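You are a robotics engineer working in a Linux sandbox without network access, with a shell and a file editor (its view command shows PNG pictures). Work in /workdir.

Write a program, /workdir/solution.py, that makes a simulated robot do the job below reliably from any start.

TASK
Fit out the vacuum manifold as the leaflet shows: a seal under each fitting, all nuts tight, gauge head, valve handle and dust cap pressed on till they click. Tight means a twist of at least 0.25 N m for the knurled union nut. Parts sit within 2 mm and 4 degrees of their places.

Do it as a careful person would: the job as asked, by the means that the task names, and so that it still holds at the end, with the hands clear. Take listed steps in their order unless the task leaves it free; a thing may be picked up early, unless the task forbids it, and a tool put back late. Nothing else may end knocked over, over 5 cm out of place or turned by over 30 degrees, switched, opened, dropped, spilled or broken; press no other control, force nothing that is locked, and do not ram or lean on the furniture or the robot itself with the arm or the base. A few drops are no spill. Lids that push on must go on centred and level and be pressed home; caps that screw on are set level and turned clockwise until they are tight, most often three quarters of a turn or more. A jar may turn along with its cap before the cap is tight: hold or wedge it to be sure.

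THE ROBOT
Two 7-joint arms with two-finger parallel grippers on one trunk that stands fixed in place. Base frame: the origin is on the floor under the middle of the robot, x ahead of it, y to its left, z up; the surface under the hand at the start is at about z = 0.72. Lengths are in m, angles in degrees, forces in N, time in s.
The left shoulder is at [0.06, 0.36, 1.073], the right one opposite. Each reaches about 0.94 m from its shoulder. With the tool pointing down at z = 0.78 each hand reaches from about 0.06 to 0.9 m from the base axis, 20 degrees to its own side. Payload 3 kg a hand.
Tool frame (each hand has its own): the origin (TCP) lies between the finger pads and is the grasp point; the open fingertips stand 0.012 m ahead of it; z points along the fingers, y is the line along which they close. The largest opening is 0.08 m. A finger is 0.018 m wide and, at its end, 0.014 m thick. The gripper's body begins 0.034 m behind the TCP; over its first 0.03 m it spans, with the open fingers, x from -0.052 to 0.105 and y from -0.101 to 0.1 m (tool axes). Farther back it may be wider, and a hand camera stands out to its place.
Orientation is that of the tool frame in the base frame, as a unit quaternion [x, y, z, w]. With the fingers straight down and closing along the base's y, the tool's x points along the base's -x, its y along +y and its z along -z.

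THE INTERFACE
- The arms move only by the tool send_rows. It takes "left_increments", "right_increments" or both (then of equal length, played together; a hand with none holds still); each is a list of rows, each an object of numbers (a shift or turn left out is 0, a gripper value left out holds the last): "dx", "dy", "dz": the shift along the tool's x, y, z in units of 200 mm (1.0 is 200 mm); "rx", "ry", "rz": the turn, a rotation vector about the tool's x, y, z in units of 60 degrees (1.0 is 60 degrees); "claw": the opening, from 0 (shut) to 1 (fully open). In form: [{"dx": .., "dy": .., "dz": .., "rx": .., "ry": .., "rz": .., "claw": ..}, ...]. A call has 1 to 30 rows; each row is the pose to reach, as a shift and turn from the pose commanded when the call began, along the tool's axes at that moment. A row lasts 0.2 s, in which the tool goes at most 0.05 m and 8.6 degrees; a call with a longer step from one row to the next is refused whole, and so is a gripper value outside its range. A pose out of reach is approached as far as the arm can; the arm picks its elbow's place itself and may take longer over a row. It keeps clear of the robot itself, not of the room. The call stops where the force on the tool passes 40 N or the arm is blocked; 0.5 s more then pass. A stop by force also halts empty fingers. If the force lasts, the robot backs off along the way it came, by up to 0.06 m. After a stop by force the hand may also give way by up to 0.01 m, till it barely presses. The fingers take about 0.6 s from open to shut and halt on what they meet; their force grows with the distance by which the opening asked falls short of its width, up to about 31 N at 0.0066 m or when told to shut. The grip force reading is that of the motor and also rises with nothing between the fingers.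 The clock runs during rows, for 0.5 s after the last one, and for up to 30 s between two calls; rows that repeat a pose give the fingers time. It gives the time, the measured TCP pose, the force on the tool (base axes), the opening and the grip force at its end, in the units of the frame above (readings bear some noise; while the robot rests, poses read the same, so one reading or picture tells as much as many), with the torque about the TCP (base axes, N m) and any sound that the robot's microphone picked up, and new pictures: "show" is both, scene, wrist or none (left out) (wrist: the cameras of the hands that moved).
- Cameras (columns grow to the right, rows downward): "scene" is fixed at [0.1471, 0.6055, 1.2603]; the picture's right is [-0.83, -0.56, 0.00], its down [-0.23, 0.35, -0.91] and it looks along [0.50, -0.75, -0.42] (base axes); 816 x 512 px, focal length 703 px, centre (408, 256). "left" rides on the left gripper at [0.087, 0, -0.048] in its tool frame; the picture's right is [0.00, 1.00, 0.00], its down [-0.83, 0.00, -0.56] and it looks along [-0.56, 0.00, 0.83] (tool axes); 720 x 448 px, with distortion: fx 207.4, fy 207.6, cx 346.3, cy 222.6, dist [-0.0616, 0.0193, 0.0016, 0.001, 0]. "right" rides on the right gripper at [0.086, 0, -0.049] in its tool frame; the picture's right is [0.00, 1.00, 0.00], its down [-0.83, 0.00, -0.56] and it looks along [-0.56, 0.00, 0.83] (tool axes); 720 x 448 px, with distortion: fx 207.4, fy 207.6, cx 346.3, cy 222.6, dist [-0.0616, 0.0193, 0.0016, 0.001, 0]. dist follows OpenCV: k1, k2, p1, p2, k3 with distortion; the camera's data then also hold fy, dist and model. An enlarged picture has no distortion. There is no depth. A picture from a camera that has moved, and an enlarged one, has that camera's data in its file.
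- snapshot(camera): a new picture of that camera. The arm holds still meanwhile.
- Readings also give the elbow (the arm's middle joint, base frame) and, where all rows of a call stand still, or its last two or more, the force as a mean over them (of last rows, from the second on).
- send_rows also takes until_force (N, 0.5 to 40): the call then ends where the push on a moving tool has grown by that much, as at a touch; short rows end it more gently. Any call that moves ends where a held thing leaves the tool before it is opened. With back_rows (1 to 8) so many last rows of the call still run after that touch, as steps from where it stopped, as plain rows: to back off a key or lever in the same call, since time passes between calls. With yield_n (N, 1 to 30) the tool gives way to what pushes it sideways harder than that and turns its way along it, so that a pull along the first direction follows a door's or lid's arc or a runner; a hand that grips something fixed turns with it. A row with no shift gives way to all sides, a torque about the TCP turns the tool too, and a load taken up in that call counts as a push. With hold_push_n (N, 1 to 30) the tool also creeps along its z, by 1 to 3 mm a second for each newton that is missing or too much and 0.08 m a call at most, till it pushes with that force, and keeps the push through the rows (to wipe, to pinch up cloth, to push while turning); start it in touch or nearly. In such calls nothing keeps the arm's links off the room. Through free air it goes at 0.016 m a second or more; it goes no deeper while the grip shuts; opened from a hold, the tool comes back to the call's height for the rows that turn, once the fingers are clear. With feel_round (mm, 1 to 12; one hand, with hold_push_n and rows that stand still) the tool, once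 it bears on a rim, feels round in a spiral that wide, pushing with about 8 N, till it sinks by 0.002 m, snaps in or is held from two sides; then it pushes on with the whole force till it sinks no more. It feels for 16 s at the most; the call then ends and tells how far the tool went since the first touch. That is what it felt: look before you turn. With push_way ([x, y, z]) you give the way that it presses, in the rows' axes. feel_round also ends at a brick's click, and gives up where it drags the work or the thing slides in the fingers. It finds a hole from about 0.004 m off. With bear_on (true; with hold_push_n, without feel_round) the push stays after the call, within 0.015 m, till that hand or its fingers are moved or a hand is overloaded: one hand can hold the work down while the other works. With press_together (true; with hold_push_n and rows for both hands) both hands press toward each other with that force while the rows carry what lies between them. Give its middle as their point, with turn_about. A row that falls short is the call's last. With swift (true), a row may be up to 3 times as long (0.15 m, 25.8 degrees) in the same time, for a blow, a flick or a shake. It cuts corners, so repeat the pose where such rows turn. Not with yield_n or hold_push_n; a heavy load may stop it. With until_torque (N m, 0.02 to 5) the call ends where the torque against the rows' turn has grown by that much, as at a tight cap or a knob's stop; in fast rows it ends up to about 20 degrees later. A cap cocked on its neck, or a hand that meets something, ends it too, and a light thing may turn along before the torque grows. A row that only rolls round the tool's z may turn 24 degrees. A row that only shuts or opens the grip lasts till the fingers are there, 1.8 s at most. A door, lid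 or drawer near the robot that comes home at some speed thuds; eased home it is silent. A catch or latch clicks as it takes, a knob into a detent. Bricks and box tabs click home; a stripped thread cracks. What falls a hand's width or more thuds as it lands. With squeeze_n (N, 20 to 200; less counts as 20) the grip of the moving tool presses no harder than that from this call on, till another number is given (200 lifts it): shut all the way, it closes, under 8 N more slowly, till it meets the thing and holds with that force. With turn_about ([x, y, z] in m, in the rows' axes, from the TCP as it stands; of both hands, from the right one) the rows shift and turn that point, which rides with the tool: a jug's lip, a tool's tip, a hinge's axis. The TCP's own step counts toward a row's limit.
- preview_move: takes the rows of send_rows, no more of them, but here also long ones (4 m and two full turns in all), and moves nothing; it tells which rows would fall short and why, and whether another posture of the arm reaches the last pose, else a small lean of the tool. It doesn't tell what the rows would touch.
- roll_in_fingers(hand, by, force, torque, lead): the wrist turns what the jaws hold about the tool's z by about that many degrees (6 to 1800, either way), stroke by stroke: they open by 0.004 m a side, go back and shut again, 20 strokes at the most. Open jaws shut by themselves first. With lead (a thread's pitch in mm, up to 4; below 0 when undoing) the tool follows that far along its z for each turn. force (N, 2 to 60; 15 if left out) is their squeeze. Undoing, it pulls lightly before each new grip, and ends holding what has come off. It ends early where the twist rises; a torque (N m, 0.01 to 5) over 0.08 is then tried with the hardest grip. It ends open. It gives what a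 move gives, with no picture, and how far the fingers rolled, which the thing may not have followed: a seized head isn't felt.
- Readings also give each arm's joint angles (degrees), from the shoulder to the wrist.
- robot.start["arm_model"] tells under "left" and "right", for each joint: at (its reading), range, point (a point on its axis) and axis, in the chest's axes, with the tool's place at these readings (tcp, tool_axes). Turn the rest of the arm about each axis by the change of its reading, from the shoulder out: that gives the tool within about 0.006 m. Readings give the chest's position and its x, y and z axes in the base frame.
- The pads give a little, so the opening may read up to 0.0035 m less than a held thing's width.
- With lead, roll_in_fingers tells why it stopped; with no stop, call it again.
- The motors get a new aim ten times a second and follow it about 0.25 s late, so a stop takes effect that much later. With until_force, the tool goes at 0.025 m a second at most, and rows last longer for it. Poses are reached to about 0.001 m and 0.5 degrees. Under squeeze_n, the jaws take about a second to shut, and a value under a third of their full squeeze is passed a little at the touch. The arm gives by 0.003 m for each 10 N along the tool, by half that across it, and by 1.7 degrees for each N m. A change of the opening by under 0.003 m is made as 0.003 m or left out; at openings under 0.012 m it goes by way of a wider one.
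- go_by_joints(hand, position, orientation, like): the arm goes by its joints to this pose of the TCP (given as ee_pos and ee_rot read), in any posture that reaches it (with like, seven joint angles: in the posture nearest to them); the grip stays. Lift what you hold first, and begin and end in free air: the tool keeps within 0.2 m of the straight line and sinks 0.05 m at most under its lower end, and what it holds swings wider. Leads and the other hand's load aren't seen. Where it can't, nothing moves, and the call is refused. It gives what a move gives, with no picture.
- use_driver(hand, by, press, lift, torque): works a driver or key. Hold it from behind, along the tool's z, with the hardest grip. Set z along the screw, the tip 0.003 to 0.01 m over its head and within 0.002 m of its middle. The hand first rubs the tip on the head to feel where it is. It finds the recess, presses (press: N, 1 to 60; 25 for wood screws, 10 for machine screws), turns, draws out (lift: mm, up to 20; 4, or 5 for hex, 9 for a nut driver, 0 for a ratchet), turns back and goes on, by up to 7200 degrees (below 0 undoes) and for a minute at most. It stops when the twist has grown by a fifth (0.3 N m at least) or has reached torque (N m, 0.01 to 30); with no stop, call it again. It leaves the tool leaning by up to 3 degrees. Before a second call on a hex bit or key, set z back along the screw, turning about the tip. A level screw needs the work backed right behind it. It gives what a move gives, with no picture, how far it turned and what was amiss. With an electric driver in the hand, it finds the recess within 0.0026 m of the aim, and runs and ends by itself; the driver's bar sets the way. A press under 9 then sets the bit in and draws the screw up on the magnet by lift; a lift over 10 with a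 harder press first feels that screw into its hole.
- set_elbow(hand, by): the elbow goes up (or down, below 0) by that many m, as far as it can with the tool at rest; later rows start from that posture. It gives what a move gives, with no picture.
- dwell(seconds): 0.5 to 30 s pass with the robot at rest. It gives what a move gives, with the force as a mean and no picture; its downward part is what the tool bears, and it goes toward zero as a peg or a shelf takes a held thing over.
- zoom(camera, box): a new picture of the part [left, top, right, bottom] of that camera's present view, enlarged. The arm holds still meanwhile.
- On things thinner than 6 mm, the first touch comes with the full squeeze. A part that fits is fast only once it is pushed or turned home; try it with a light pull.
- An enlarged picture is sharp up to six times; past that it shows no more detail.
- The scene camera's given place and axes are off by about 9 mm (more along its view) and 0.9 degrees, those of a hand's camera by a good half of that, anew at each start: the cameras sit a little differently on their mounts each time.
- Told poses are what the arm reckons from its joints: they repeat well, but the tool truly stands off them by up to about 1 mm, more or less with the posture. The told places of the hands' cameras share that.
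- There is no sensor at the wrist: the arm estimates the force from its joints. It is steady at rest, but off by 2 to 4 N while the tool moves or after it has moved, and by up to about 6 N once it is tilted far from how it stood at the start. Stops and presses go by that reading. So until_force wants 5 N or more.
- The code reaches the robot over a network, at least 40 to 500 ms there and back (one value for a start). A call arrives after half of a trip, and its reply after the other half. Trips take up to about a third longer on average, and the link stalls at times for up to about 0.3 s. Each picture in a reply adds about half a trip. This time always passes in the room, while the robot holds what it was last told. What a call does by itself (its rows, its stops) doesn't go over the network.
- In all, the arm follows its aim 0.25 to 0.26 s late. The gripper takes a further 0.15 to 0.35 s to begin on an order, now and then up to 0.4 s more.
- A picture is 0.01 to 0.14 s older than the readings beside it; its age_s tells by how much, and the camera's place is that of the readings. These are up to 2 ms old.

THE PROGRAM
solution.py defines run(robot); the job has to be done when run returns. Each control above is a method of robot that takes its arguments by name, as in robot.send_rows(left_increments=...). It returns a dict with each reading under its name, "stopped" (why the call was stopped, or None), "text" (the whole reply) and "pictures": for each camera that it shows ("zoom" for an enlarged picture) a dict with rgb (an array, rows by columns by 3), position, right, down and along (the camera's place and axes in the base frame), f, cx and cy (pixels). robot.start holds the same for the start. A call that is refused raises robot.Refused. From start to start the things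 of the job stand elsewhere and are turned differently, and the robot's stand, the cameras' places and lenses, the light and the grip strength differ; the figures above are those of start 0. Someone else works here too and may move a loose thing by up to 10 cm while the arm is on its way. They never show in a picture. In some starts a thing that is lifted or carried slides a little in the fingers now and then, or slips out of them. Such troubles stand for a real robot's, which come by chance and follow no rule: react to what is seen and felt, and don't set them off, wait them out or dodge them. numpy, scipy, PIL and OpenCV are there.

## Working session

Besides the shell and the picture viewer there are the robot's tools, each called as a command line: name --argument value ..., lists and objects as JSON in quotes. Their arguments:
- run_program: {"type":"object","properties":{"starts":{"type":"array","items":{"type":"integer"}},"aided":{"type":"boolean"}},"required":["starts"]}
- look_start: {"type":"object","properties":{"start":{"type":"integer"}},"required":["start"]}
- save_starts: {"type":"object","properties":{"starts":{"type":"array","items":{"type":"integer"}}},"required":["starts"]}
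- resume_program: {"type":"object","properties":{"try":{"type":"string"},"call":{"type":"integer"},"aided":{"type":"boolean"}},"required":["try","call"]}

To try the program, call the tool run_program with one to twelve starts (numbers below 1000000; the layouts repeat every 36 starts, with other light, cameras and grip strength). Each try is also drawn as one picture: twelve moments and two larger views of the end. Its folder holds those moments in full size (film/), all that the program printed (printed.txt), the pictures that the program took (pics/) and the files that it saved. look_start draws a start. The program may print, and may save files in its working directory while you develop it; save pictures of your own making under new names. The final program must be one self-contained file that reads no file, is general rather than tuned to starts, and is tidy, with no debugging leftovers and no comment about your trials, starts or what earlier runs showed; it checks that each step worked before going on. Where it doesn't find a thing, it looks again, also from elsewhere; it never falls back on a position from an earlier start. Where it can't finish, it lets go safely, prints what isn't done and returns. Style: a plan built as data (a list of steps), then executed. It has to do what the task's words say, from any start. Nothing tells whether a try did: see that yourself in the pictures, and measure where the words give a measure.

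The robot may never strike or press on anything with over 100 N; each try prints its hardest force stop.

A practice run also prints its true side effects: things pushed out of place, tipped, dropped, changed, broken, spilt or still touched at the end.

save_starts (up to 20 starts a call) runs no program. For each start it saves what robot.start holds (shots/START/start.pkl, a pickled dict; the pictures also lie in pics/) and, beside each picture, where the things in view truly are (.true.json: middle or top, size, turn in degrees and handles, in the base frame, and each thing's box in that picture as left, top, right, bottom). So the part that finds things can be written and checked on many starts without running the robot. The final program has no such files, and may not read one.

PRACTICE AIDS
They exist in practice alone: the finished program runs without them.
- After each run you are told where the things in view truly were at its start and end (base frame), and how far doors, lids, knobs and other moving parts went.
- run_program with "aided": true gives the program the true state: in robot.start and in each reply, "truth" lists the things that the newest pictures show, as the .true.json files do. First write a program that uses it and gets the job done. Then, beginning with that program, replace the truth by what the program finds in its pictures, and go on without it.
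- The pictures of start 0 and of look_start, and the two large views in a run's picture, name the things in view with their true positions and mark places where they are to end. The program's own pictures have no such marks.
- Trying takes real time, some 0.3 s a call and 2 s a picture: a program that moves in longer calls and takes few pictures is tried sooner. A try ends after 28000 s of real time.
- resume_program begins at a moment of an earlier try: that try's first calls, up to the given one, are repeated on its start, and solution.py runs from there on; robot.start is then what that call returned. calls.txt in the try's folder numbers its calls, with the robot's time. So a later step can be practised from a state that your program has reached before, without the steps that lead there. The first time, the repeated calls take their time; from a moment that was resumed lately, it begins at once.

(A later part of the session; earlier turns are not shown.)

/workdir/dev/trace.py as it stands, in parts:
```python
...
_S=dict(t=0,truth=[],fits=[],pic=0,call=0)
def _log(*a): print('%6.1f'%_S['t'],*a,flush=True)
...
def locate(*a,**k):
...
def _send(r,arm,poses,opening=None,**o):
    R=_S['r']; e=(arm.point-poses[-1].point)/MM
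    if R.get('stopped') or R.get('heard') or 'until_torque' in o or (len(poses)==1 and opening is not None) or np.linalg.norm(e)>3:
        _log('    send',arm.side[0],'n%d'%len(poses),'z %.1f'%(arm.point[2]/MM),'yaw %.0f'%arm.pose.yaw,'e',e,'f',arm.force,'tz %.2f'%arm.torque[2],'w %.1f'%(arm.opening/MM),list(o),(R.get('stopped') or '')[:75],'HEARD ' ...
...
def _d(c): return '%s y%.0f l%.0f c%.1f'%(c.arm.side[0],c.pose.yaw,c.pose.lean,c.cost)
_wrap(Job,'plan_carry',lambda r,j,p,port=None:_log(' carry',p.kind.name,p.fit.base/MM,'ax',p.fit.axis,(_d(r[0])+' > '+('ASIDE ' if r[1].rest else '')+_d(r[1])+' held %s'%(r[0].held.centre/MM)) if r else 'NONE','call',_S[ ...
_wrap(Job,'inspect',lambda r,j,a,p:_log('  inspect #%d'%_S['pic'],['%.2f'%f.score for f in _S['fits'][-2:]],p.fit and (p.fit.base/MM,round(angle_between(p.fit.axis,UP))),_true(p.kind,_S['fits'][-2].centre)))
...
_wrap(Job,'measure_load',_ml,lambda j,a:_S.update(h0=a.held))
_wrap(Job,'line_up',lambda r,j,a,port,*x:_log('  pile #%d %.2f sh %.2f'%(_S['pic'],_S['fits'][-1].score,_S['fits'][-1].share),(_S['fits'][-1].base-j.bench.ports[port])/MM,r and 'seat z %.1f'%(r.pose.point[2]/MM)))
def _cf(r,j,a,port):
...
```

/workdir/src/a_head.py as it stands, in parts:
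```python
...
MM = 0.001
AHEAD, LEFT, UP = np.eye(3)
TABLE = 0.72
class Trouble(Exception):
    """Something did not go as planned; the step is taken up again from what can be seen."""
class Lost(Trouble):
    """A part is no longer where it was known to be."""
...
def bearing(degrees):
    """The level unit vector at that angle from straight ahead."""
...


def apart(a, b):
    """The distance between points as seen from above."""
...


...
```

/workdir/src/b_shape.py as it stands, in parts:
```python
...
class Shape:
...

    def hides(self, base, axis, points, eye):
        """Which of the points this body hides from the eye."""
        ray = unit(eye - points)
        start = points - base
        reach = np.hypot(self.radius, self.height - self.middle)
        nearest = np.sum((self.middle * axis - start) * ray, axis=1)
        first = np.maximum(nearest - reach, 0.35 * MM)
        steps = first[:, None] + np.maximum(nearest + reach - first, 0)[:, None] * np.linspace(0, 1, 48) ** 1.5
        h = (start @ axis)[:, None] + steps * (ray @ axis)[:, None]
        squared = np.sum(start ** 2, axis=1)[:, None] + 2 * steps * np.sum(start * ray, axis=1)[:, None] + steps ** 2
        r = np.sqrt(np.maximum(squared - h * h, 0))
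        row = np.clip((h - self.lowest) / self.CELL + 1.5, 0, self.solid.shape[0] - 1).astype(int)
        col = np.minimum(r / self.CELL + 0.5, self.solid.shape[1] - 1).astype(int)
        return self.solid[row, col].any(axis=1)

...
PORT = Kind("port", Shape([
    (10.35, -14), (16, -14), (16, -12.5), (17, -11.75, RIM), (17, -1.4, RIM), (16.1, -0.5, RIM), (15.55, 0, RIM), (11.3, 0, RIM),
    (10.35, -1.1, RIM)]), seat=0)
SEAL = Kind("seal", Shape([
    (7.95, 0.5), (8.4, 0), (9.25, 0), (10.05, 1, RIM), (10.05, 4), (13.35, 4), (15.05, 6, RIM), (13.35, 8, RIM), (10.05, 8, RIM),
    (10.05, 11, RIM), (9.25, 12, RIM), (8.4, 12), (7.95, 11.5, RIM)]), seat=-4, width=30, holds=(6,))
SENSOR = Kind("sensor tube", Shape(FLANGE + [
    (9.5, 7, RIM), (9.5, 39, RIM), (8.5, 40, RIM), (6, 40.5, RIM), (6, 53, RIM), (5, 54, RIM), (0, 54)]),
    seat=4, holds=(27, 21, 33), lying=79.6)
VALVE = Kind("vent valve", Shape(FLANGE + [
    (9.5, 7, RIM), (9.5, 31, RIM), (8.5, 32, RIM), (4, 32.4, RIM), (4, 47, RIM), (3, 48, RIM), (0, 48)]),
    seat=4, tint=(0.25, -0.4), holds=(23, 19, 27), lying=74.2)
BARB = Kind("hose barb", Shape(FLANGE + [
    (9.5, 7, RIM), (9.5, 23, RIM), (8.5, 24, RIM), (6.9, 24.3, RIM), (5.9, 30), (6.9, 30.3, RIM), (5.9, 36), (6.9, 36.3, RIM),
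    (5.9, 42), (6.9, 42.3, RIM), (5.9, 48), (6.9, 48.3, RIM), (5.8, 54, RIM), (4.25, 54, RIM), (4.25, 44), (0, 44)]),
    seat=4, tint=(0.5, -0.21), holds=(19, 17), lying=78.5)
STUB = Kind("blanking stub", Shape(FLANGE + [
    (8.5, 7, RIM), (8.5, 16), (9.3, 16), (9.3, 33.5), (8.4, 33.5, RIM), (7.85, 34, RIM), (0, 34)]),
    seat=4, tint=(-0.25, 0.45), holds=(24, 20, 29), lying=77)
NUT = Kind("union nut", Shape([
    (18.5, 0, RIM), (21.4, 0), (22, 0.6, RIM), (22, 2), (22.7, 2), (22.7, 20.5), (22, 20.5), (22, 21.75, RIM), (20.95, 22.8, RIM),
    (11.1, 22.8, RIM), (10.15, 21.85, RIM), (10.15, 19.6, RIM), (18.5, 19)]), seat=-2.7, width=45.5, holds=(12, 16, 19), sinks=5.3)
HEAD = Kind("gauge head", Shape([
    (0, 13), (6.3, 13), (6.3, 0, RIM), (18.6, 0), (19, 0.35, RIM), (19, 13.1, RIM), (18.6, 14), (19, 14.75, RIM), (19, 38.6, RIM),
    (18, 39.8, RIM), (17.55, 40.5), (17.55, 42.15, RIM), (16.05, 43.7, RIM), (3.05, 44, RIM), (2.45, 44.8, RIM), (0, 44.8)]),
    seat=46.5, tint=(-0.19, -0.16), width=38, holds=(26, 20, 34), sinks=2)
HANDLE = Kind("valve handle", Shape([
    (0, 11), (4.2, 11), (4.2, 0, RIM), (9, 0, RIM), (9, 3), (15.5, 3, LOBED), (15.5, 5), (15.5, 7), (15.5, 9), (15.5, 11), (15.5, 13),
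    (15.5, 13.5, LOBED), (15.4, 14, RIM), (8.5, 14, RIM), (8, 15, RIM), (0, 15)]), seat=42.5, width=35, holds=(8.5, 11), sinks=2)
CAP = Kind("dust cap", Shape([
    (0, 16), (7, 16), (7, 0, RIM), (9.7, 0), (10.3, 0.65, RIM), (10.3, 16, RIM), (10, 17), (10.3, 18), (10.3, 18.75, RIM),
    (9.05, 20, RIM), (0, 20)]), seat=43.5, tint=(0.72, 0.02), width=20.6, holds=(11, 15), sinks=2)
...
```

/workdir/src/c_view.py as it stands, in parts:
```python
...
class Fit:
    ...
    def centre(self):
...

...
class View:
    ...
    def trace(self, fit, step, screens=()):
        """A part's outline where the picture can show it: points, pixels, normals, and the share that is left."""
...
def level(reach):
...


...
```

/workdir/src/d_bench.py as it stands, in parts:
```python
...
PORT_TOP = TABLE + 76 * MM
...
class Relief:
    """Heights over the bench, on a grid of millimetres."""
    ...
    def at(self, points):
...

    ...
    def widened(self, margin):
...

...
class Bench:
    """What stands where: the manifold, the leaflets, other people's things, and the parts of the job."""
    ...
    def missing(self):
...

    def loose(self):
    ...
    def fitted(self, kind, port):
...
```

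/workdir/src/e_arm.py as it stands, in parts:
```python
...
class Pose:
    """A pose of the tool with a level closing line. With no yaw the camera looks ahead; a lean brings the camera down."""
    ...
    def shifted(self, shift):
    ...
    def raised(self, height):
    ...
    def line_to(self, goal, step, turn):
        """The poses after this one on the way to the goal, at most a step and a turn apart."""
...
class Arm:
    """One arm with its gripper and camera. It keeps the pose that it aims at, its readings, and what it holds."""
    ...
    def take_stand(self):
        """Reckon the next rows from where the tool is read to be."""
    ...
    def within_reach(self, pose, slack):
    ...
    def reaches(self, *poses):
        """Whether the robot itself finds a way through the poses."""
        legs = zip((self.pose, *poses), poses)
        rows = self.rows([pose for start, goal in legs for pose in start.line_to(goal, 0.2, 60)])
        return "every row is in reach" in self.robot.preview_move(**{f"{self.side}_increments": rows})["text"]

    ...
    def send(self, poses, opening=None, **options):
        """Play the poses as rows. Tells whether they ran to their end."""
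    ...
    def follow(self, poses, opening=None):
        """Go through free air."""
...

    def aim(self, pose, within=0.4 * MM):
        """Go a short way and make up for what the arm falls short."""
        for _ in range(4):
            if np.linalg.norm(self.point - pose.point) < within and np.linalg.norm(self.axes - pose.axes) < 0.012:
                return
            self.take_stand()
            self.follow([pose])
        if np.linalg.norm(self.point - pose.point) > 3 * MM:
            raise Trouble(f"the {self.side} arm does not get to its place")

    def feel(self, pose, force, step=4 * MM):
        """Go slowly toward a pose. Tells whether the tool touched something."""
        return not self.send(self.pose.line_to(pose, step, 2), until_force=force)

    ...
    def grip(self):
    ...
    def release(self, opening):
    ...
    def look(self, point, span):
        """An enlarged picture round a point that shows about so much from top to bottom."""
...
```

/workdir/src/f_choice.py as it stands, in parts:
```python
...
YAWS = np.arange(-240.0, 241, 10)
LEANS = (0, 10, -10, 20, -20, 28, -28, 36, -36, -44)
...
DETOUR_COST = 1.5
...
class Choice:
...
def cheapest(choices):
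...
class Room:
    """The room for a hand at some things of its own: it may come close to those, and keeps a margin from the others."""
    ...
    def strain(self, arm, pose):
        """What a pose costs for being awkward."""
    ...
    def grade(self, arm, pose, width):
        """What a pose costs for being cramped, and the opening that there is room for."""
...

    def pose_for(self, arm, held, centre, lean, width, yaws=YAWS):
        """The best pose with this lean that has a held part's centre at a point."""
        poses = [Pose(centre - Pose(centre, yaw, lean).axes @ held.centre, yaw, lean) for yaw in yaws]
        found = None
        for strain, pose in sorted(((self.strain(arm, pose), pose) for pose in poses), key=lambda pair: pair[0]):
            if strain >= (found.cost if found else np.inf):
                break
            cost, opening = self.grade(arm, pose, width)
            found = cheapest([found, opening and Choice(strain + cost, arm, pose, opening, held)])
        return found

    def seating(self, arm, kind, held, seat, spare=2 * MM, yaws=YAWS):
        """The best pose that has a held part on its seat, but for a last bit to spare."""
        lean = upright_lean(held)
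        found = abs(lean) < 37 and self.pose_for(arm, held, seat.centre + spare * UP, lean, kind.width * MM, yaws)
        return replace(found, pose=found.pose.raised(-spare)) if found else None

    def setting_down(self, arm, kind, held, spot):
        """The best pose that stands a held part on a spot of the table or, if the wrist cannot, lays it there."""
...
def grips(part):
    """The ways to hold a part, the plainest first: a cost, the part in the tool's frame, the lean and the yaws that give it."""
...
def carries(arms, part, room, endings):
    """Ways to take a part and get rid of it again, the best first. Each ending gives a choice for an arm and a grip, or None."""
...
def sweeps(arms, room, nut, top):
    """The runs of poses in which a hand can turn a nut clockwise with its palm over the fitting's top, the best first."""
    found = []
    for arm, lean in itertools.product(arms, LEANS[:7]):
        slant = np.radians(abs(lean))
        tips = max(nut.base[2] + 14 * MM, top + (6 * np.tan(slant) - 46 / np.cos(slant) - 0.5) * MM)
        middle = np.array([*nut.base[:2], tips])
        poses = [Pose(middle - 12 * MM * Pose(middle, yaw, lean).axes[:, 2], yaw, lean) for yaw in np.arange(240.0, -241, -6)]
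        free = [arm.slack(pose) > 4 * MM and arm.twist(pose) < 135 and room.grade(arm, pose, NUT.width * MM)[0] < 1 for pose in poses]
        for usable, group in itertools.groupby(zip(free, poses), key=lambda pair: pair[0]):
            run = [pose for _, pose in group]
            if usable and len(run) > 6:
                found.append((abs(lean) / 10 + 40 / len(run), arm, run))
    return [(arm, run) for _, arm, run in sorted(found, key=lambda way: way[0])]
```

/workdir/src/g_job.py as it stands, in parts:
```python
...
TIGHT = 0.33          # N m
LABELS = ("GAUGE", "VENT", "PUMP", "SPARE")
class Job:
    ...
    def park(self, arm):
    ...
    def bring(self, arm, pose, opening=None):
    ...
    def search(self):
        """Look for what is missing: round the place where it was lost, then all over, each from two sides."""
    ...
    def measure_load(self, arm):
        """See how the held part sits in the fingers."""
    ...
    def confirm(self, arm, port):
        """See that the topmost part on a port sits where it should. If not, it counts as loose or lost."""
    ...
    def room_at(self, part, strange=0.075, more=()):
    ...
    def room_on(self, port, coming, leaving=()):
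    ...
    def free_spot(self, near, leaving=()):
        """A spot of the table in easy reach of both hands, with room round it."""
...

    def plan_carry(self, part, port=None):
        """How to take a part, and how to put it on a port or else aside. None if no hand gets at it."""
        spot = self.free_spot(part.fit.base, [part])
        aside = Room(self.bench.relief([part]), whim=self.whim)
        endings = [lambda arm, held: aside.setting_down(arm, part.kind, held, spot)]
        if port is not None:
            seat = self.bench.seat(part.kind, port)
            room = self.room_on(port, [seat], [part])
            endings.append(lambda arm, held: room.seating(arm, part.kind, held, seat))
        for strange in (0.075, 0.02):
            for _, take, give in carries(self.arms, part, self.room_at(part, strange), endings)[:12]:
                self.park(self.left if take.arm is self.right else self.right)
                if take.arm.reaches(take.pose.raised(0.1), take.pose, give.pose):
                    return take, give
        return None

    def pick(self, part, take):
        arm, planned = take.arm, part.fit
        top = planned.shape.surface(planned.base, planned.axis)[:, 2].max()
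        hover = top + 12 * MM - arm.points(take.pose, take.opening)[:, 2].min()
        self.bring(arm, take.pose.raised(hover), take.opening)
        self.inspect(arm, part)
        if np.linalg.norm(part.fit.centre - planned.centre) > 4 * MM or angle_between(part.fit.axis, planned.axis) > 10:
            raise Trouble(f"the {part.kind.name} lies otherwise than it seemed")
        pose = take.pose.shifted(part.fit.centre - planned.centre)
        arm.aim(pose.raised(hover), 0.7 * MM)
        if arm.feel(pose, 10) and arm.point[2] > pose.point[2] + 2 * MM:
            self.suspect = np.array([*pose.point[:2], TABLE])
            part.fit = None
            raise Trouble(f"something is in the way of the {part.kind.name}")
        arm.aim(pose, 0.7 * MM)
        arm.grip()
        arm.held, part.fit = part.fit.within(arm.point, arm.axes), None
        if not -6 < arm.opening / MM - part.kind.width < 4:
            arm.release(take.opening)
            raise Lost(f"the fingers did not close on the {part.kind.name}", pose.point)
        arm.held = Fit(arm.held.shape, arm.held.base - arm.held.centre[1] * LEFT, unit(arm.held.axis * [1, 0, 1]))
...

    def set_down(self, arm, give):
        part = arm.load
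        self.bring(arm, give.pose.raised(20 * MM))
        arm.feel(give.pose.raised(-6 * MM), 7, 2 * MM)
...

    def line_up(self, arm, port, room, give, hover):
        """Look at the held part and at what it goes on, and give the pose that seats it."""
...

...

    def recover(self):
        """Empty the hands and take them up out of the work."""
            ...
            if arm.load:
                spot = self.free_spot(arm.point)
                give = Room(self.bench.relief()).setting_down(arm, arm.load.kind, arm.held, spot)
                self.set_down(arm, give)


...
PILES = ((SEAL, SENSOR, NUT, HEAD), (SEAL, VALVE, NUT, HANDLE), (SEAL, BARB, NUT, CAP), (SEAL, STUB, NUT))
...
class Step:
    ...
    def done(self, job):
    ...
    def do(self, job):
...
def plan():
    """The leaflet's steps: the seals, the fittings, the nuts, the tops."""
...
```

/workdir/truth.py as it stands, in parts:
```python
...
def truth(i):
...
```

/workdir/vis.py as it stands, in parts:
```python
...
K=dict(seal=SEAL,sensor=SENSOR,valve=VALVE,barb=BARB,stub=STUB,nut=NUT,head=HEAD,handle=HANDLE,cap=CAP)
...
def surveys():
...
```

View /workdir/v/a.png

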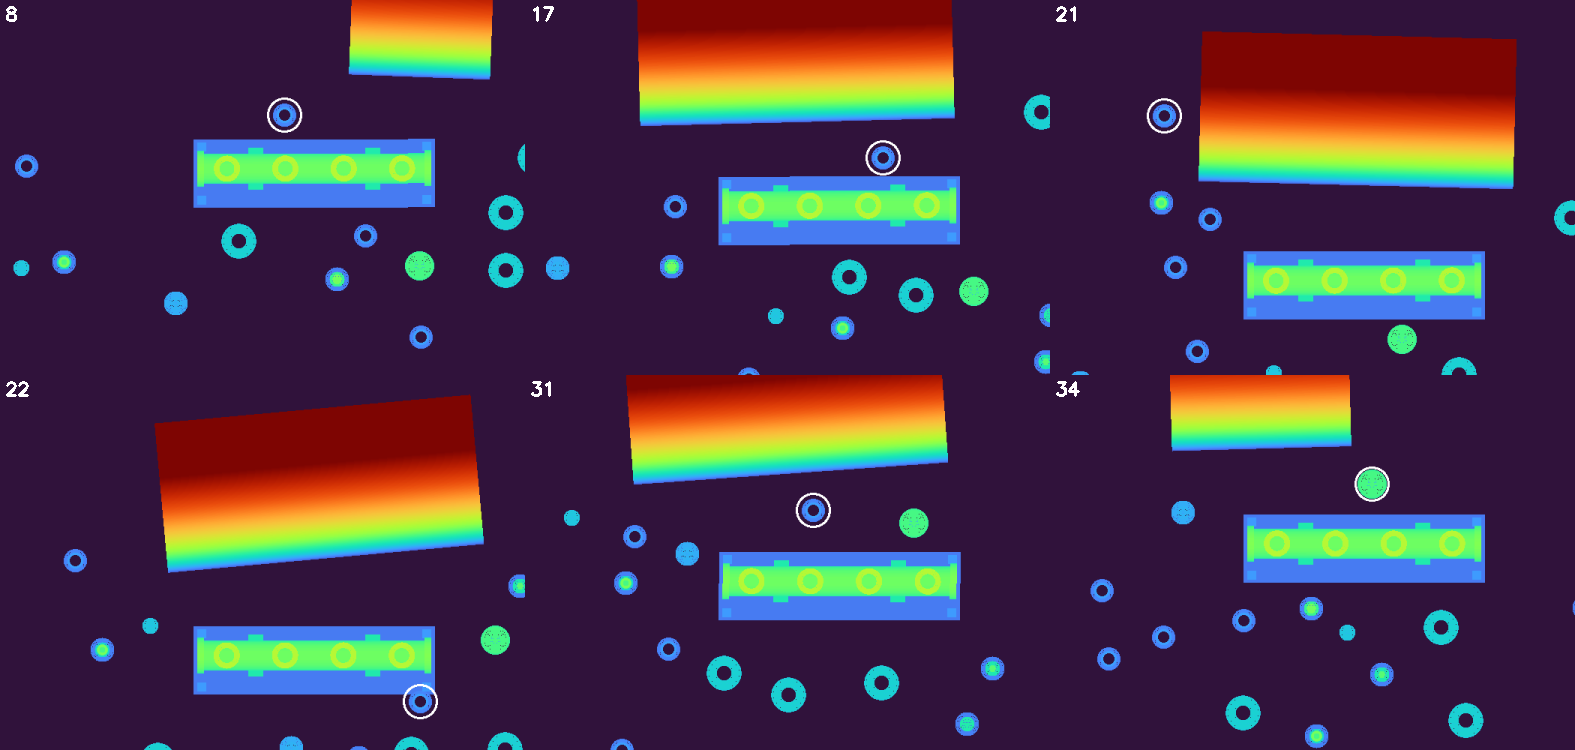

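```bash
cd /workdir; python3 - <<'EOF'
import re
def sub(p,a,b):
    s=open(p).read(); assert s.count(a)==1,(p,a,s.count(a)); open(p,'w').write(s.replace(a,b))
B='src/b_shape.py'; E='src/e_arm.py'; F='src/f_choice.py'; G='src/g_job.py'
sub(B,'''    def hides(self''','''    def meets(self, other):
        """How high over the other shape's base this one's is when, 2 mm off centre, it comes down on it."""
        under = np.where(self.solid.any(axis=0), self.solid.argmax(axis=0), 1e6)
        over = maximum_filter1d(np.where(other.solid.any(axis=0), len(other.solid) - other.solid[::-1].argmax(axis=0), -1e6), 41)
        return max(top - bottom for top, bottom in zip(over, under)) * self.CELL + other.lowest - self.lowest

    def hides(self''')
sub(B,"holds=(27, 21, 33)","holds=(27, 21, 33, 36)")
sub(B,"seat=46.5, tint=(-0.19, -0.16), width=38, holds=(26, 20, 34), sinks=2)","seat=48.5, tint=(-0.19, -0.16), width=38, holds=(26, 20, 34), sinks=3.5)")
sub(E,'''        legs = zip((self.pose, *poses), poses)
        rows = self.rows([pose for start, goal in legs for pose in start.line_to(goal, 0.2, 60)])
''','''        way = []
        for start, goal in zip((self.pose, *poses), poses):
            way += [self.within_reach(pose, 0.03) for pose in start.line_to(goal, 0.2, 60)[:-1]] + [goal]
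        rows = self.rows(way)
''')
sub(E,'''    def aim(self, pose, within=0.4 * MM):
        """Go a short way and make up for what the arm falls short."""
        for _ in range(4):
''','''    def aim(self, pose, within=0.5 * MM):
        """Go a short way and make up for what the arm falls short."""
        for _ in range(3):
''')
sub(E,"def feel(self, pose, force, step=4 * MM):","def feel(self, pose, force, step=5 * MM):")
sub(F,'''    def pose_for(self, arm, held, centre, lean, width, yaws=YAWS):
        """The best pose with this lean that has a held part's centre at a point."""
''','''    def pose_for(self, arm, held, centre, lean, width, yaws=YAWS, track=()):
        """The best pose with this lean that has a held part's centre at a point, and that can go on along a track of shifts."""
''')
sub(F,'''            cost, opening = self.grade(arm, pose, width)
            found = cheapest([found, opening and Choice(strain + cost, arm, pose, opening, held)])
''','''            cost, opening = self.grade(arm, pose, width)
            for shift in track:
                if cost < np.inf:
                    cost = max(cost, self.grade(arm, pose.shifted(shift), width)[0], self.strain(arm, pose.shifted(shift)) - strain)
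            if cost < np.inf:
                found = cheapest([found, Choice(strain + cost, arm, pose, opening, held)])
''')
sub(F,"spare=2 * MM, yaws=YAWS):","spare=2 * MM, **options):")
sub(F,"kind.width * MM, yaws)\n        return replace","kind.width * MM, **options)\n        return replace")
sub(F,"for arm, lean in itertools.product(arms, LEANS[:7]):","for arm, lean in itertools.product(arms, (5, *LEANS[:7])):")
sub(F,"46 / np.cos(slant) - 0.5) * MM)","46 / np.cos(slant)) * MM)")
s=open(F).read()
s+='''

def tracks(arms, relief, seal):
    """Free straight tracks along the table that end where a hand can well take the seal, the shortest first."""
    room, floor, found = Room(relief), relief.widened(19 * MM), []
    plain = [(held, lean) for cost, held, lean, _ in grips(seal) if held.centre[2] > 8 * MM and abs(lean) <= 20]
    for way in bearing(np.arange(0, 360, 7.5)):
        track = np.arange(1, 41)[:, None] * 0.01 * way
        heights = floor.at(seal.fit.base + track)
        free = (heights < TABLE + 7 * MM) & (heights <= np.minimum.accumulate(np.append(floor.at(seal.fit.base), heights))[1:])
        for count in range(3, int(np.cumprod(free).sum()) + 1, 3):
            end = seal.fit.centre + track[count - 1]
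            takes = (room.pose_for(arm, held, end, lean, SEAL.width * MM, YAWS[::2]) for held, lean in plain for arm in arms)
            if heights[count - 1] < TABLE + MM and any(take and take.cost < 1.5 for take in takes):
                found.append(track[:count])
                break
    return sorted(found, key=len)
'''
open(F,'w').write(s)

s=open(G).read()
i=s.index('    def plan_carry('); k=s.index('    def pick(')
s=s[:i]+'''    def aside(self, part):
        """An ending that puts a part down on a free spot."""
        spot, room = self.free_spot(part.fit.base, [part]), Room(self.bench.relief([part]), whim=self.whim)
        return lambda arm, held: room.setting_down(arm, part.kind, held, spot)

    def plan_carry(self, part, endings):
        """How to take a part and how to be rid of it. None if no hand gets at it."""
        for strange in (0.075, 0.02):
            for _, take, give in carries(self.arms, part, self.room_at(part, strange), endings)[:12]:
                self.park(self.left if take.arm is self.right else self.right)
                if take.arm.reaches(take.pose.raised(0.1), take.pose, give.pose):
                    return take, give
        return None

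'''+s[k:]
s=s.replace('''        arm.aim(pose.raised(hover), 0.7 * MM)
        if arm.feel''','''        arm.aim(pose.raised(hover), 2 * MM)
        arm.take_stand()
        if arm.feel''').replace("        arm.aim(pose, 0.7 * MM)\n        arm.grip()","        arm.aim(pose, 0.8 * MM)\n        arm.grip()")
i=s.index('    def line_up('); k=s.index('    def recover(')
s=s[:i]+'''    def line_up(self, arm, give, room, pile, rise, screen):
        """Look at the held part and at the pile that it goes on, and give the pose that has its base so high over the pile's."""
        kind, hover = arm.load.kind, arm.pose.point[2] - give.pose.point[2]
        for _ in range(3):
            held = self.measure_load(arm)
            view = arm.look(pile.base + max(0.0, pile.shape.height - 22 * MM) * UP, pile.shape.height + 40 * MM)
            seen = locate(view, pile, level(3 * MM), screens=[held.screen, screen])
            if seen.score < 0.22:
                raise Lost(f"what the {kind.name} goes on is not as it was left", pile.base)
            seat = Fit(kind.shape, seen.base + rise * UP, UP)
            before, give = give, (room.seating(arm, kind, arm.held, seat, 4 * MM, yaws=[give.pose.yaw])
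                                  or room.seating(arm, kind, arm.held, seat, 4 * MM))
            if not give:
                raise Trouble(f"the {kind.name} has shifted too far in the fingers")
            if abs(give.pose.lean - before.pose.lean) + abs(give.pose.yaw - before.pose.yaw) < 5:
                break
            self.bring(arm, give.pose.raised(hover))
        return give

    def lower(self, arm, give, room, under, pile, rise):
        """Lower the held part onto a pile of parts, till its base is so high over the pile's."""
        shape, screen = arm.held.shape, self.bench.relief(under, strange=0).screen
        hover, engaged = pile.shape.height - rise + 12 * MM, shape.meets(pile.shape) - rise
        self.bring(arm, give.pose.raised(hover))
        for _ in range(4):
            give = self.line_up(arm, give, room, pile, rise, screen)
            arm.follow([give.pose.raised(hover - 5 * MM)])
            arm.take_stand()
            if not arm.feel(give.pose.raised(engaged + 2.5 * MM), 9):
                arm.aim(give.pose.raised(engaged + 2.5 * MM))
                arm.feel(give.pose.raised(-4 * MM), 9, 2.5 * MM)
            if arm.point[2] < give.pose.point[2] + min(0.8 * engaged, 5 * MM):
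                return give
            arm.follow([give.pose.raised(hover)])
        raise Trouble(f"the {arm.load.kind.name} does not go on")

    def mount(self, give, port):
        """Set the held part on a port."""
        arm, stack, pile = give.arm, self.bench.stacks[port], self.bench.pile(port)
        part, seat = arm.load, self.bench.seat(arm.load.kind, port)
        if apart(arm.point, seat.base) > 0.15:
            self.bring(arm, give.pose.shifted(0.08 * self.bench.front + (pile.shape.height + 12 * MM) * UP))
        arm.clicked = False
        give = self.lower(arm, give, self.room_on(port, [seat]), stack, pile, part.kind.seat * MM)
        arm.release(give.opening)
        part.fast = arm.clicked
        part.fit = self.bench.seat(part.kind, port, part.fast)
        stack.append(part)
        arm.follow([give.pose.raised(25 * MM)])
        self.confirm(arm, port)

    def move(self, part, port=None):
        """Carry a part to a port, or to a better place from which to do so. Tells whether a hand got at it."""
        endings = [self.aside(part)]
        if port is not None:
            seat = self.bench.seat(part.kind, port)
            room = self.room_on(port, [seat], [part])
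            endings.append(lambda arm, held: room.seating(arm, part.kind, held, seat))
        take, give = self.plan_carry(part, endings) or (None, None)
        if take:
            self.pick(part, take)
            if give.rest:
                self.set_down(give)
            else:
                self.mount(give, port)
        return bool(take)

    def draw_out(self, seal):
        """Slide a seal that no hand gets at to a better place, with the sensor tube set on it. Tells whether there was a way."""
        tube = next((part for part in self.bench.loose() if part.kind is SENSOR), None)
        if not tube or not self.move(tube):
            return False
        relief, rise = self.bench.relief([seal, tube]), (SENSOR.seat - SEAL.seat) * MM
        room, seat = Room(relief, whim=self.whim), Fit(SENSOR.shape, seal.fit.base + rise * UP, UP)
        for track in tracks(self.arms, self.bench.relief([seal]), seal)[:8]:
            way = self.plan_carry(tube, [lambda arm, held: room.seating(arm, SENSOR, held, seat, 0, track=track)])
            if way:
                take, give = way
                arm = take.arm
                self.pick(tube, take)
                self.lower(arm, give, room, [seal], seal.fit, rise)
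                start = arm.pose.raised(MM)
                arm.aim(start)
                arm.feel(start.shifted(track[-1]), 12)
                seal.fit = Fit(SEAL.shape, seal.fit.base + (arm.point - start.point) * [1, 1, 0], UP)
                arm.follow([arm.pose.raised(20 * MM)])
                self.put_away(arm)
                return True
        return False

    def put_away(self, arm):
        """Put what a hand holds down on a free spot."""
        give = Room(self.bench.relief()).setting_down(arm, arm.load.kind, arm.held, self.free_spot(arm.point))
        self.set_down(give)

    # The steps

    def clear_way(self):
        """Bring forward the parts that would be shut off by what is on the manifold when their turn comes."""
        for part in self.bench.loose():
            if part.fit and (part.fit.base - self.bench.ports[0]) @ self.bench.front < 0.12:
                layers = 1 + max(kinds.index(part.kind) for kinds in PILES if part.kind in kinds)
                full = [self.bench.seat(kind, port) for port, kinds in enumerate(PILES) for kind in kinds[:layers]]
                now, later = (carries(self.arms, part, self.room_at(part, 0.02, more), [lambda arm, held: Choice(0, arm, None, 0)])
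                              for more in ([], full))
                if now and (not later or later[0][0] > now[0][0] + DETOUR_COST):
                    self.move(part)

    def set_on(self, kind, port):
        if self.suspect is not None or not any(part.kind is kind for part in self.bench.loose()):
            self.search()
        parts = sorted((part for part in self.bench.loose() if part.kind is kind), key=lambda part: -part.fit.base @ self.bench.along)
        if not parts:
            raise Trouble(f"no {kind.name} is to be seen")
        part = next((part for part in parts if self.move(part, port)), None)
        if part is None:
            self.make_room(parts[0])
        elif not self.bench.fitted(kind, port):
            self.move(part, port)

    def make_room(self, part):
        """Take away the nearest of the parts round one that no hand gets at; or else draw it out."""
        near = sorted((apart(other.fit.base, part.fit.base), index) for index, other in enumerate(self.bench.loose()) if other is not part)
        neighbours = [self.bench.loose()[index] for distance, index in near if distance < 0.13]
        alone = Room(self.bench.relief([part, *neighbours], 0.02), [part.fit])
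        if carries(self.arms, part, alone, [lambda arm, held: Choice(0, arm, None, 0)]) and any(map(self.move, neighbours)):
            return
        if part.kind is not SEAL or not (self.draw_out(part) or any(map(self.move, neighbours))):
            raise Trouble(f"no hand gets at the {part.kind.name}")

    def tighten(self, kind, port):
        """Turn a nut clockwise, stroke by stroke, till it takes the twist that makes it tight."""
        nut, seat = self.bench.fitted(kind, port), self.bench.seat(kind, port, True)
        ways = sweeps(self.arms, Room(self.bench.relief(self.bench.stacks[port])), seat, PORT_TOP + self.bench.pile(port).shape.height)
        arm, run = next(((arm, run) for arm, run in ways if arm.reaches(run[0], run[len(run) // 2], run[-1])), (None, None))
        if not arm:
            raise Trouble(f"no hand can turn the nut on port {LABELS[port]}")
        opening, pace = (kind.width + 10) * MM, 1 if run[0].lean else 3
        self.bring(arm, run[0].raised(12 * MM), opening)
        arm.aim(run[0].raised(12 * MM), MM)
        if arm.feel(run[0], 12) and arm.point[2] > run[0].point[2] + 2 * MM:
            raise Trouble(f"something is in the way of the nut on port {LABELS[port]}")
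        turned, firm = 0.0, False
        while turned < 1500:
            arm.follow([run[0]])
            arm.grip()
            if firm:
                twists = []
                for pose in run[0].line_to(run[3], 1, 3.1):
                    arm.follow([pose])
                    twists.append(arm.torque[2])
                    if twists[-1] - min(twists[0], 0) > 2 * TIGHT:
                        break
                arm.release(opening)
                if max(twists) - arm.torque[2] > TIGHT:
                    break
                firm = False
            else:
                firm = not arm.send(run[::pace], until_torque=0.6)
                twist = arm.torque[2]
                arm.release(opening)
                firm |= twist - arm.torque[2] > TIGHT
            turned += max(run[0].yaw - arm.pose.yaw, 30)
            back = [pose for pose in run if pose.yaw > arm.pose.yaw - 3][::-pace]
            arm.follow(back[:1])
            arm.send(back[1:])
        else:
            raise Trouble(f"the nut on port {LABELS[port]} does not get tight")
        nut.fit, nut.fast = seat, True
        arm.follow([arm.pose.raised(20 * MM)])
        self.confirm(arm, port)

    def press(self, kind, port):
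        """Press a top down with the shut fingertips till it clicks."""
        part = self.bench.fitted(kind, port)
        room, choices = self.room_on(port, []), []
        for arm, lean in itertools.product(self.arms, LEANS[:7]):
            axis = UP @ Pose(UP, 0, lean).axes
            held = Fit(kind.shape, np.array([9 * np.sign(lean), 0, 12]) * MM - (kind.shape.height + 3 * MM) * axis, axis)
            choices.append(room.pose_for(arm, held, part.fit.centre, lean, 0.0))
        push = cheapest(choices)
        if not push:
            raise Trouble(f"no hand can press the {kind.name}")
        arm = push.arm
        self.bring(arm, push.pose.raised(10 * MM), 0.0)
        arm.aim(push.pose, MM)
        arm.clicked = False
        arm.feel(push.pose.raised(-0.03), 33, 1.2 * MM)
        arm.follow([push.pose.raised(20 * MM)], 0.05)
        if not arm.clicked:
            raise Trouble(f"the {kind.name} did not click")
        part.fit, part.fast = self.bench.seat(kind, port, True), True
        self.confirm(arm, port)

'''+s[k:]
s=s.replace('''                spot = self.free_spot(arm.point)
                give = Room(self.bench.relief()).setting_down(arm, arm.load.kind, arm.held, spot)
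                self.set_down(arm, give)
''','''                self.put_away(arm)
''').replace('''    def set_down(self, arm, give):
        part = arm.load
''','''    def set_down(self, give):
        arm, part = give.arm, give.arm.load
''')
open(G,'w').write(s)

T='dev/trace.py'
sub(T,"lambda r,j,p,port=None:","lambda r,j,p,e:")
sub(T,'''lambda r,j,a,port,*x:_log('  pile #%d %.2f sh %.2f'%(_S['pic'],_S['fits'][-1].score,_S['fits'][-1].share),(_S['fits'][-1].base-j.bench.ports[port])/MM''','''lambda r,j,a,g,ro,pile,*x:_log('  pile #%d %.2f sh %.2f'%(_S['pic'],_S['fits'][-1].score,_S['fits'][-1].share),(_S['fits'][-1].base-pile.base)/MM''')
sub(T,"or (len(poses)==1 and opening is not None)","or (len(poses)==1 and (opening is not None or 0<arm.opening<0.047 and not arm.load and arm.opening>0.042 and arm.point[2]>0.8))")
EOF
cat > t12.py <<'EOF'
# offline planner test from truth
from vis import *
from truth import truth
import sys
class FakeRobot:
    def __init__(s,i): s.start=pickle.load(open(f'shots/{i}/start.pkl','rb'))
Arm.reaches=lambda s,*p: True
Job.park=lambda s,a: None
def make(i):
    B=pickle.load(open(f'v/bench{i}.pkl','rb')); j=Job(FakeRobot(i)); Bench.note_leaflets=lambda s,v:None
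    b=j.bench=Bench(B['P'],[]); f=B['fixed'].copy()
    m=Relief(fits=[s[0].fit for s in b.stacks]).widened(2*MM).heights>TABLE+MM
    b.fixed=np.where(m,b.fixed,f)
    for n,c,t in truth(i):
        p=next(p for p in b.missing() if p.kind is K[n]); p.fit=Fit(p.kind.shape,np.r_[c[:2],TABLE],UP)
    j.table=Delaunay([p[:2] for p in (*b.ports,*(q.fit.base for q in b.loose()))])
    return j
def desc(c): return '%s y%.0f l%.0f c%.1f'%(c.arm.side[0],c.pose.yaw,c.pose.lean,c.cost)
if __name__=='__main__':
  for i in [int(a) for a in sys.argv[1:]] or surveys():
    j=make(i); b=j.bench; out=[]; t0=time.time(); S={}
    def pick(part,take): take.arm.load=part; take.arm.held=take.held; part.fit=None; S['take']=take; take.arm.point=take.pose.point
    def note(give,tag):
        take=S['take']; part=give.arm.load
        if take.cost+give.cost>0.9: out.append(f'{part.kind.name.split()[-1]}: {desc(take)} > {tag} {desc(give)}')
    def set_down(give): note(give,'ASIDE'); give.arm.load.fit=give.rest; give.arm.load=None
    def mount(give,port): note(give,port); p=give.arm.load; p.fit=b.seat(p.kind,port); b.stacks[port].append(p); give.arm.load=None
    def lower(arm,give,*a): note(give,'ON SEAL'); arm.pose=give.pose; arm.point=give.pose.point
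    def feel(s,pose,*a): out.append('drag %s'%((pose.point-s.point)*1000).round()); s.pose=pose; s.point=pose.point
    j.pick,j.set_down,j.mount,j.lower=pick,set_down,mount,lower; Arm.feel=feel; Arm.aim=Arm.follow=lambda *a:None
    j.clear_way()
    for st in plan()[2:]:
        try:
            if st.action is Job.set_on:
                for k in range(4):
                    if not st.done(j): st.do(j)
                if not st.done(j): raise Trouble('4 moves')
            elif st.action is Job.tighten:
                seat=b.seat(NUT,st.port,True); w=sweeps(j.arms,Room(b.relief(b.stacks[st.port])),seat,PORT_TOP+b.pile(st.port).shape.height)
                if not w or w[0][1][0].lean: out.append('T%d %s l%d %d..%d'%(st.port,w[0][0].side[0],w[0][1][0].lean,w[0][1][0].yaw,w[0][1][-1].yaw) if w else 'T NONE')
                b.fitted(NUT,st.port).fit=seat
        except Trouble as e:
            out.append('FAIL '+str(e)); p=next(p for p in b.loose() if p.kind is st.kind); p.fit=b.seat(p.kind,st.port); b.stacks[st.port].append(p)
    print(i,'%.0fs'%(time.time()-t0),b.ports[0][:2].round(3),' | '.join(out),flush=True)
EOF
python3 - <<'EOF'
import sys; sys.path.insert(0,'/workdir')
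from vis import *
for f,t in ((SENSOR,HEAD),(VALVE,HANDLE),(BARB,CAP),(STUB,None)):
    a=PORT.shape; b=a.under(SEAL.shape,-4*MM); c=b.under(f.shape,4*MM); d=c.under(NUT.shape,-8*MM)
    print(SEAL.shape.meets(a)/MM-SEAL.seat, f.shape.meets(b)/MM-4, NUT.shape.meets(c)/MM-NUT.seat, t and t.shape.meets(d)/MM-t.seat)
EOF
(timeout 570 python3 t12.py 8 17 > v/o1.txt 2>&1 &) ; timeout 570 python3 t12.py 21 22 31; sleep 5; cat v/o1.txt
```

```text
3.6000000000000005 3.7 27.0 9.400000000000006
3.6000000000000005 3.7 19.0 9.399999999999999
3.6000000000000005 3.7 11.0 14.400000000000006
3.6000000000000005 3.7 20.600000000000005 None
21 50s [ 0.675 -0.032] seal: r y10 l10 c0.7 > 2 r y20 l10 c0.4 | tube: r y0 l0 c0.0 > ASIDE r y0 l0 c1.5 | tube: l y-50 l36 c1.5 > ON SEAL l y-50 l36 c1.9 | drag [-52.  30.   1.] | tube: l y-50 l36 c1.5 > ASIDE l y0 l30 c3.3 | seal: l y-30 l10 c1.2 > ASIDE l y0 l10 c1.9 | barb: l y0 l10 c0.4 > 2 l y-40 l10 c0.6
22 33s [ 0.675 -0.033] nut: r y30 l0 c0.1 > ASIDE r y0 l0 c1.5 | seal: r y180 l-44 c3.8 > ASIDE r y100 l30 c7.5 | seal: r y100 l0 c0.2 > ASIDE r y0 l0 c4.5 | seal: r y0 l0 c0.4 > ASIDE r y0 l0 c4.5 | seal: r y0 l0 c0.4 > ASIDE r y0 l0 c4.5 | seal: r y0 l0 c0.4 > ASIDE r y0 l0 c4.5 | seal: r y0 l0 c0.4 > ASIDE r y0 l0 c4.5 | FAIL 4 moves
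31 73s [ 0.775 -0.032] seal: l y10 l20 c0.8 > 1 l y-30 l20 c1.2 | tube: r y0 l0 c0.0 > ASIDE r y0 l0 c1.5 | FAIL no hand gets at the seal | barb: l y0 l0 c0.0 > ASIDE l y0 l0 c1.5 | handle: l y-70 l20 c0.9 > 1 l y-60 l20 c1.3 | cap: l y-10 l10 c0.6 > ASIDE l y0 l10 c1.9
8 104s [ 0.825 -0.033] seal: l y0 l0 c0.1 > ASIDE l y0 l0 c1.5 | seal: r y0 l10 c0.4 > 0 r y20 l10 c0.9 | tube: r y0 l0 c0.0 > ASIDE r y0 l0 c1.5 | tube: r y0 l28 c1.1 > ON SEAL r y0 l28 c3.1 | drag [   0. -270.    1.] | tube: r y0 l28 c1.1 > ASIDE r y0 l28 c2.6 | seal: r y-10 l20 c1.1 > 3 r y10 l20 c0.8 | tube: r y0 l10 c0.4 > 0 r y20 l10 c0.8 | barb: l y0 l0 c0.0 > ASIDE l y0 l0 c1.5 | nut: r y0 l0 c0.0 > ASIDE r y0 l0 c1.5 | nut: r y0 l0 c0.0 > ASIDE r y0 l0 c1.5 | nut: r y0 l0 c0.0 > ASIDE r y0 l0 c1.5 | nut: r y0 l0 c0.0 > ASIDE r y0 l0 c1.5 | nut: r y0 l0 c0.0 > ASIDE r y0 l0 c1.5 | nut: r y0 l0 c0.0 > ASIDE r y0 l0 c1.5 | nut: r y0 l0 c0.0 > ASIDE r y0 l0 c1.5 | nut: r y0 l0 c0.0 > ASIDE r y0 l0 c1.5 | FAIL 4 moves | T0 l l28 0..-72 | T1 r l5 96..36 | head: r y0 l10 c0.4 > 0 r y20 l10 c0.7 | cap: l y0 l0 c0.0 > ASIDE l y0 l0 c1.5
17 20s [ 0.775 -0.032] seal: r y0 l0 c1.9 > ASIDE r y0 l0 c1.5 | seal: l y-40 l10 c0.5 > 0 l y-20 l10 c0.4 | nut: r y0 l20 c0.9 > 2 r y10 l20 c0.8 | handle: l y0 l0 c0.0 > ASIDE l y0 l0 c1.5
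```

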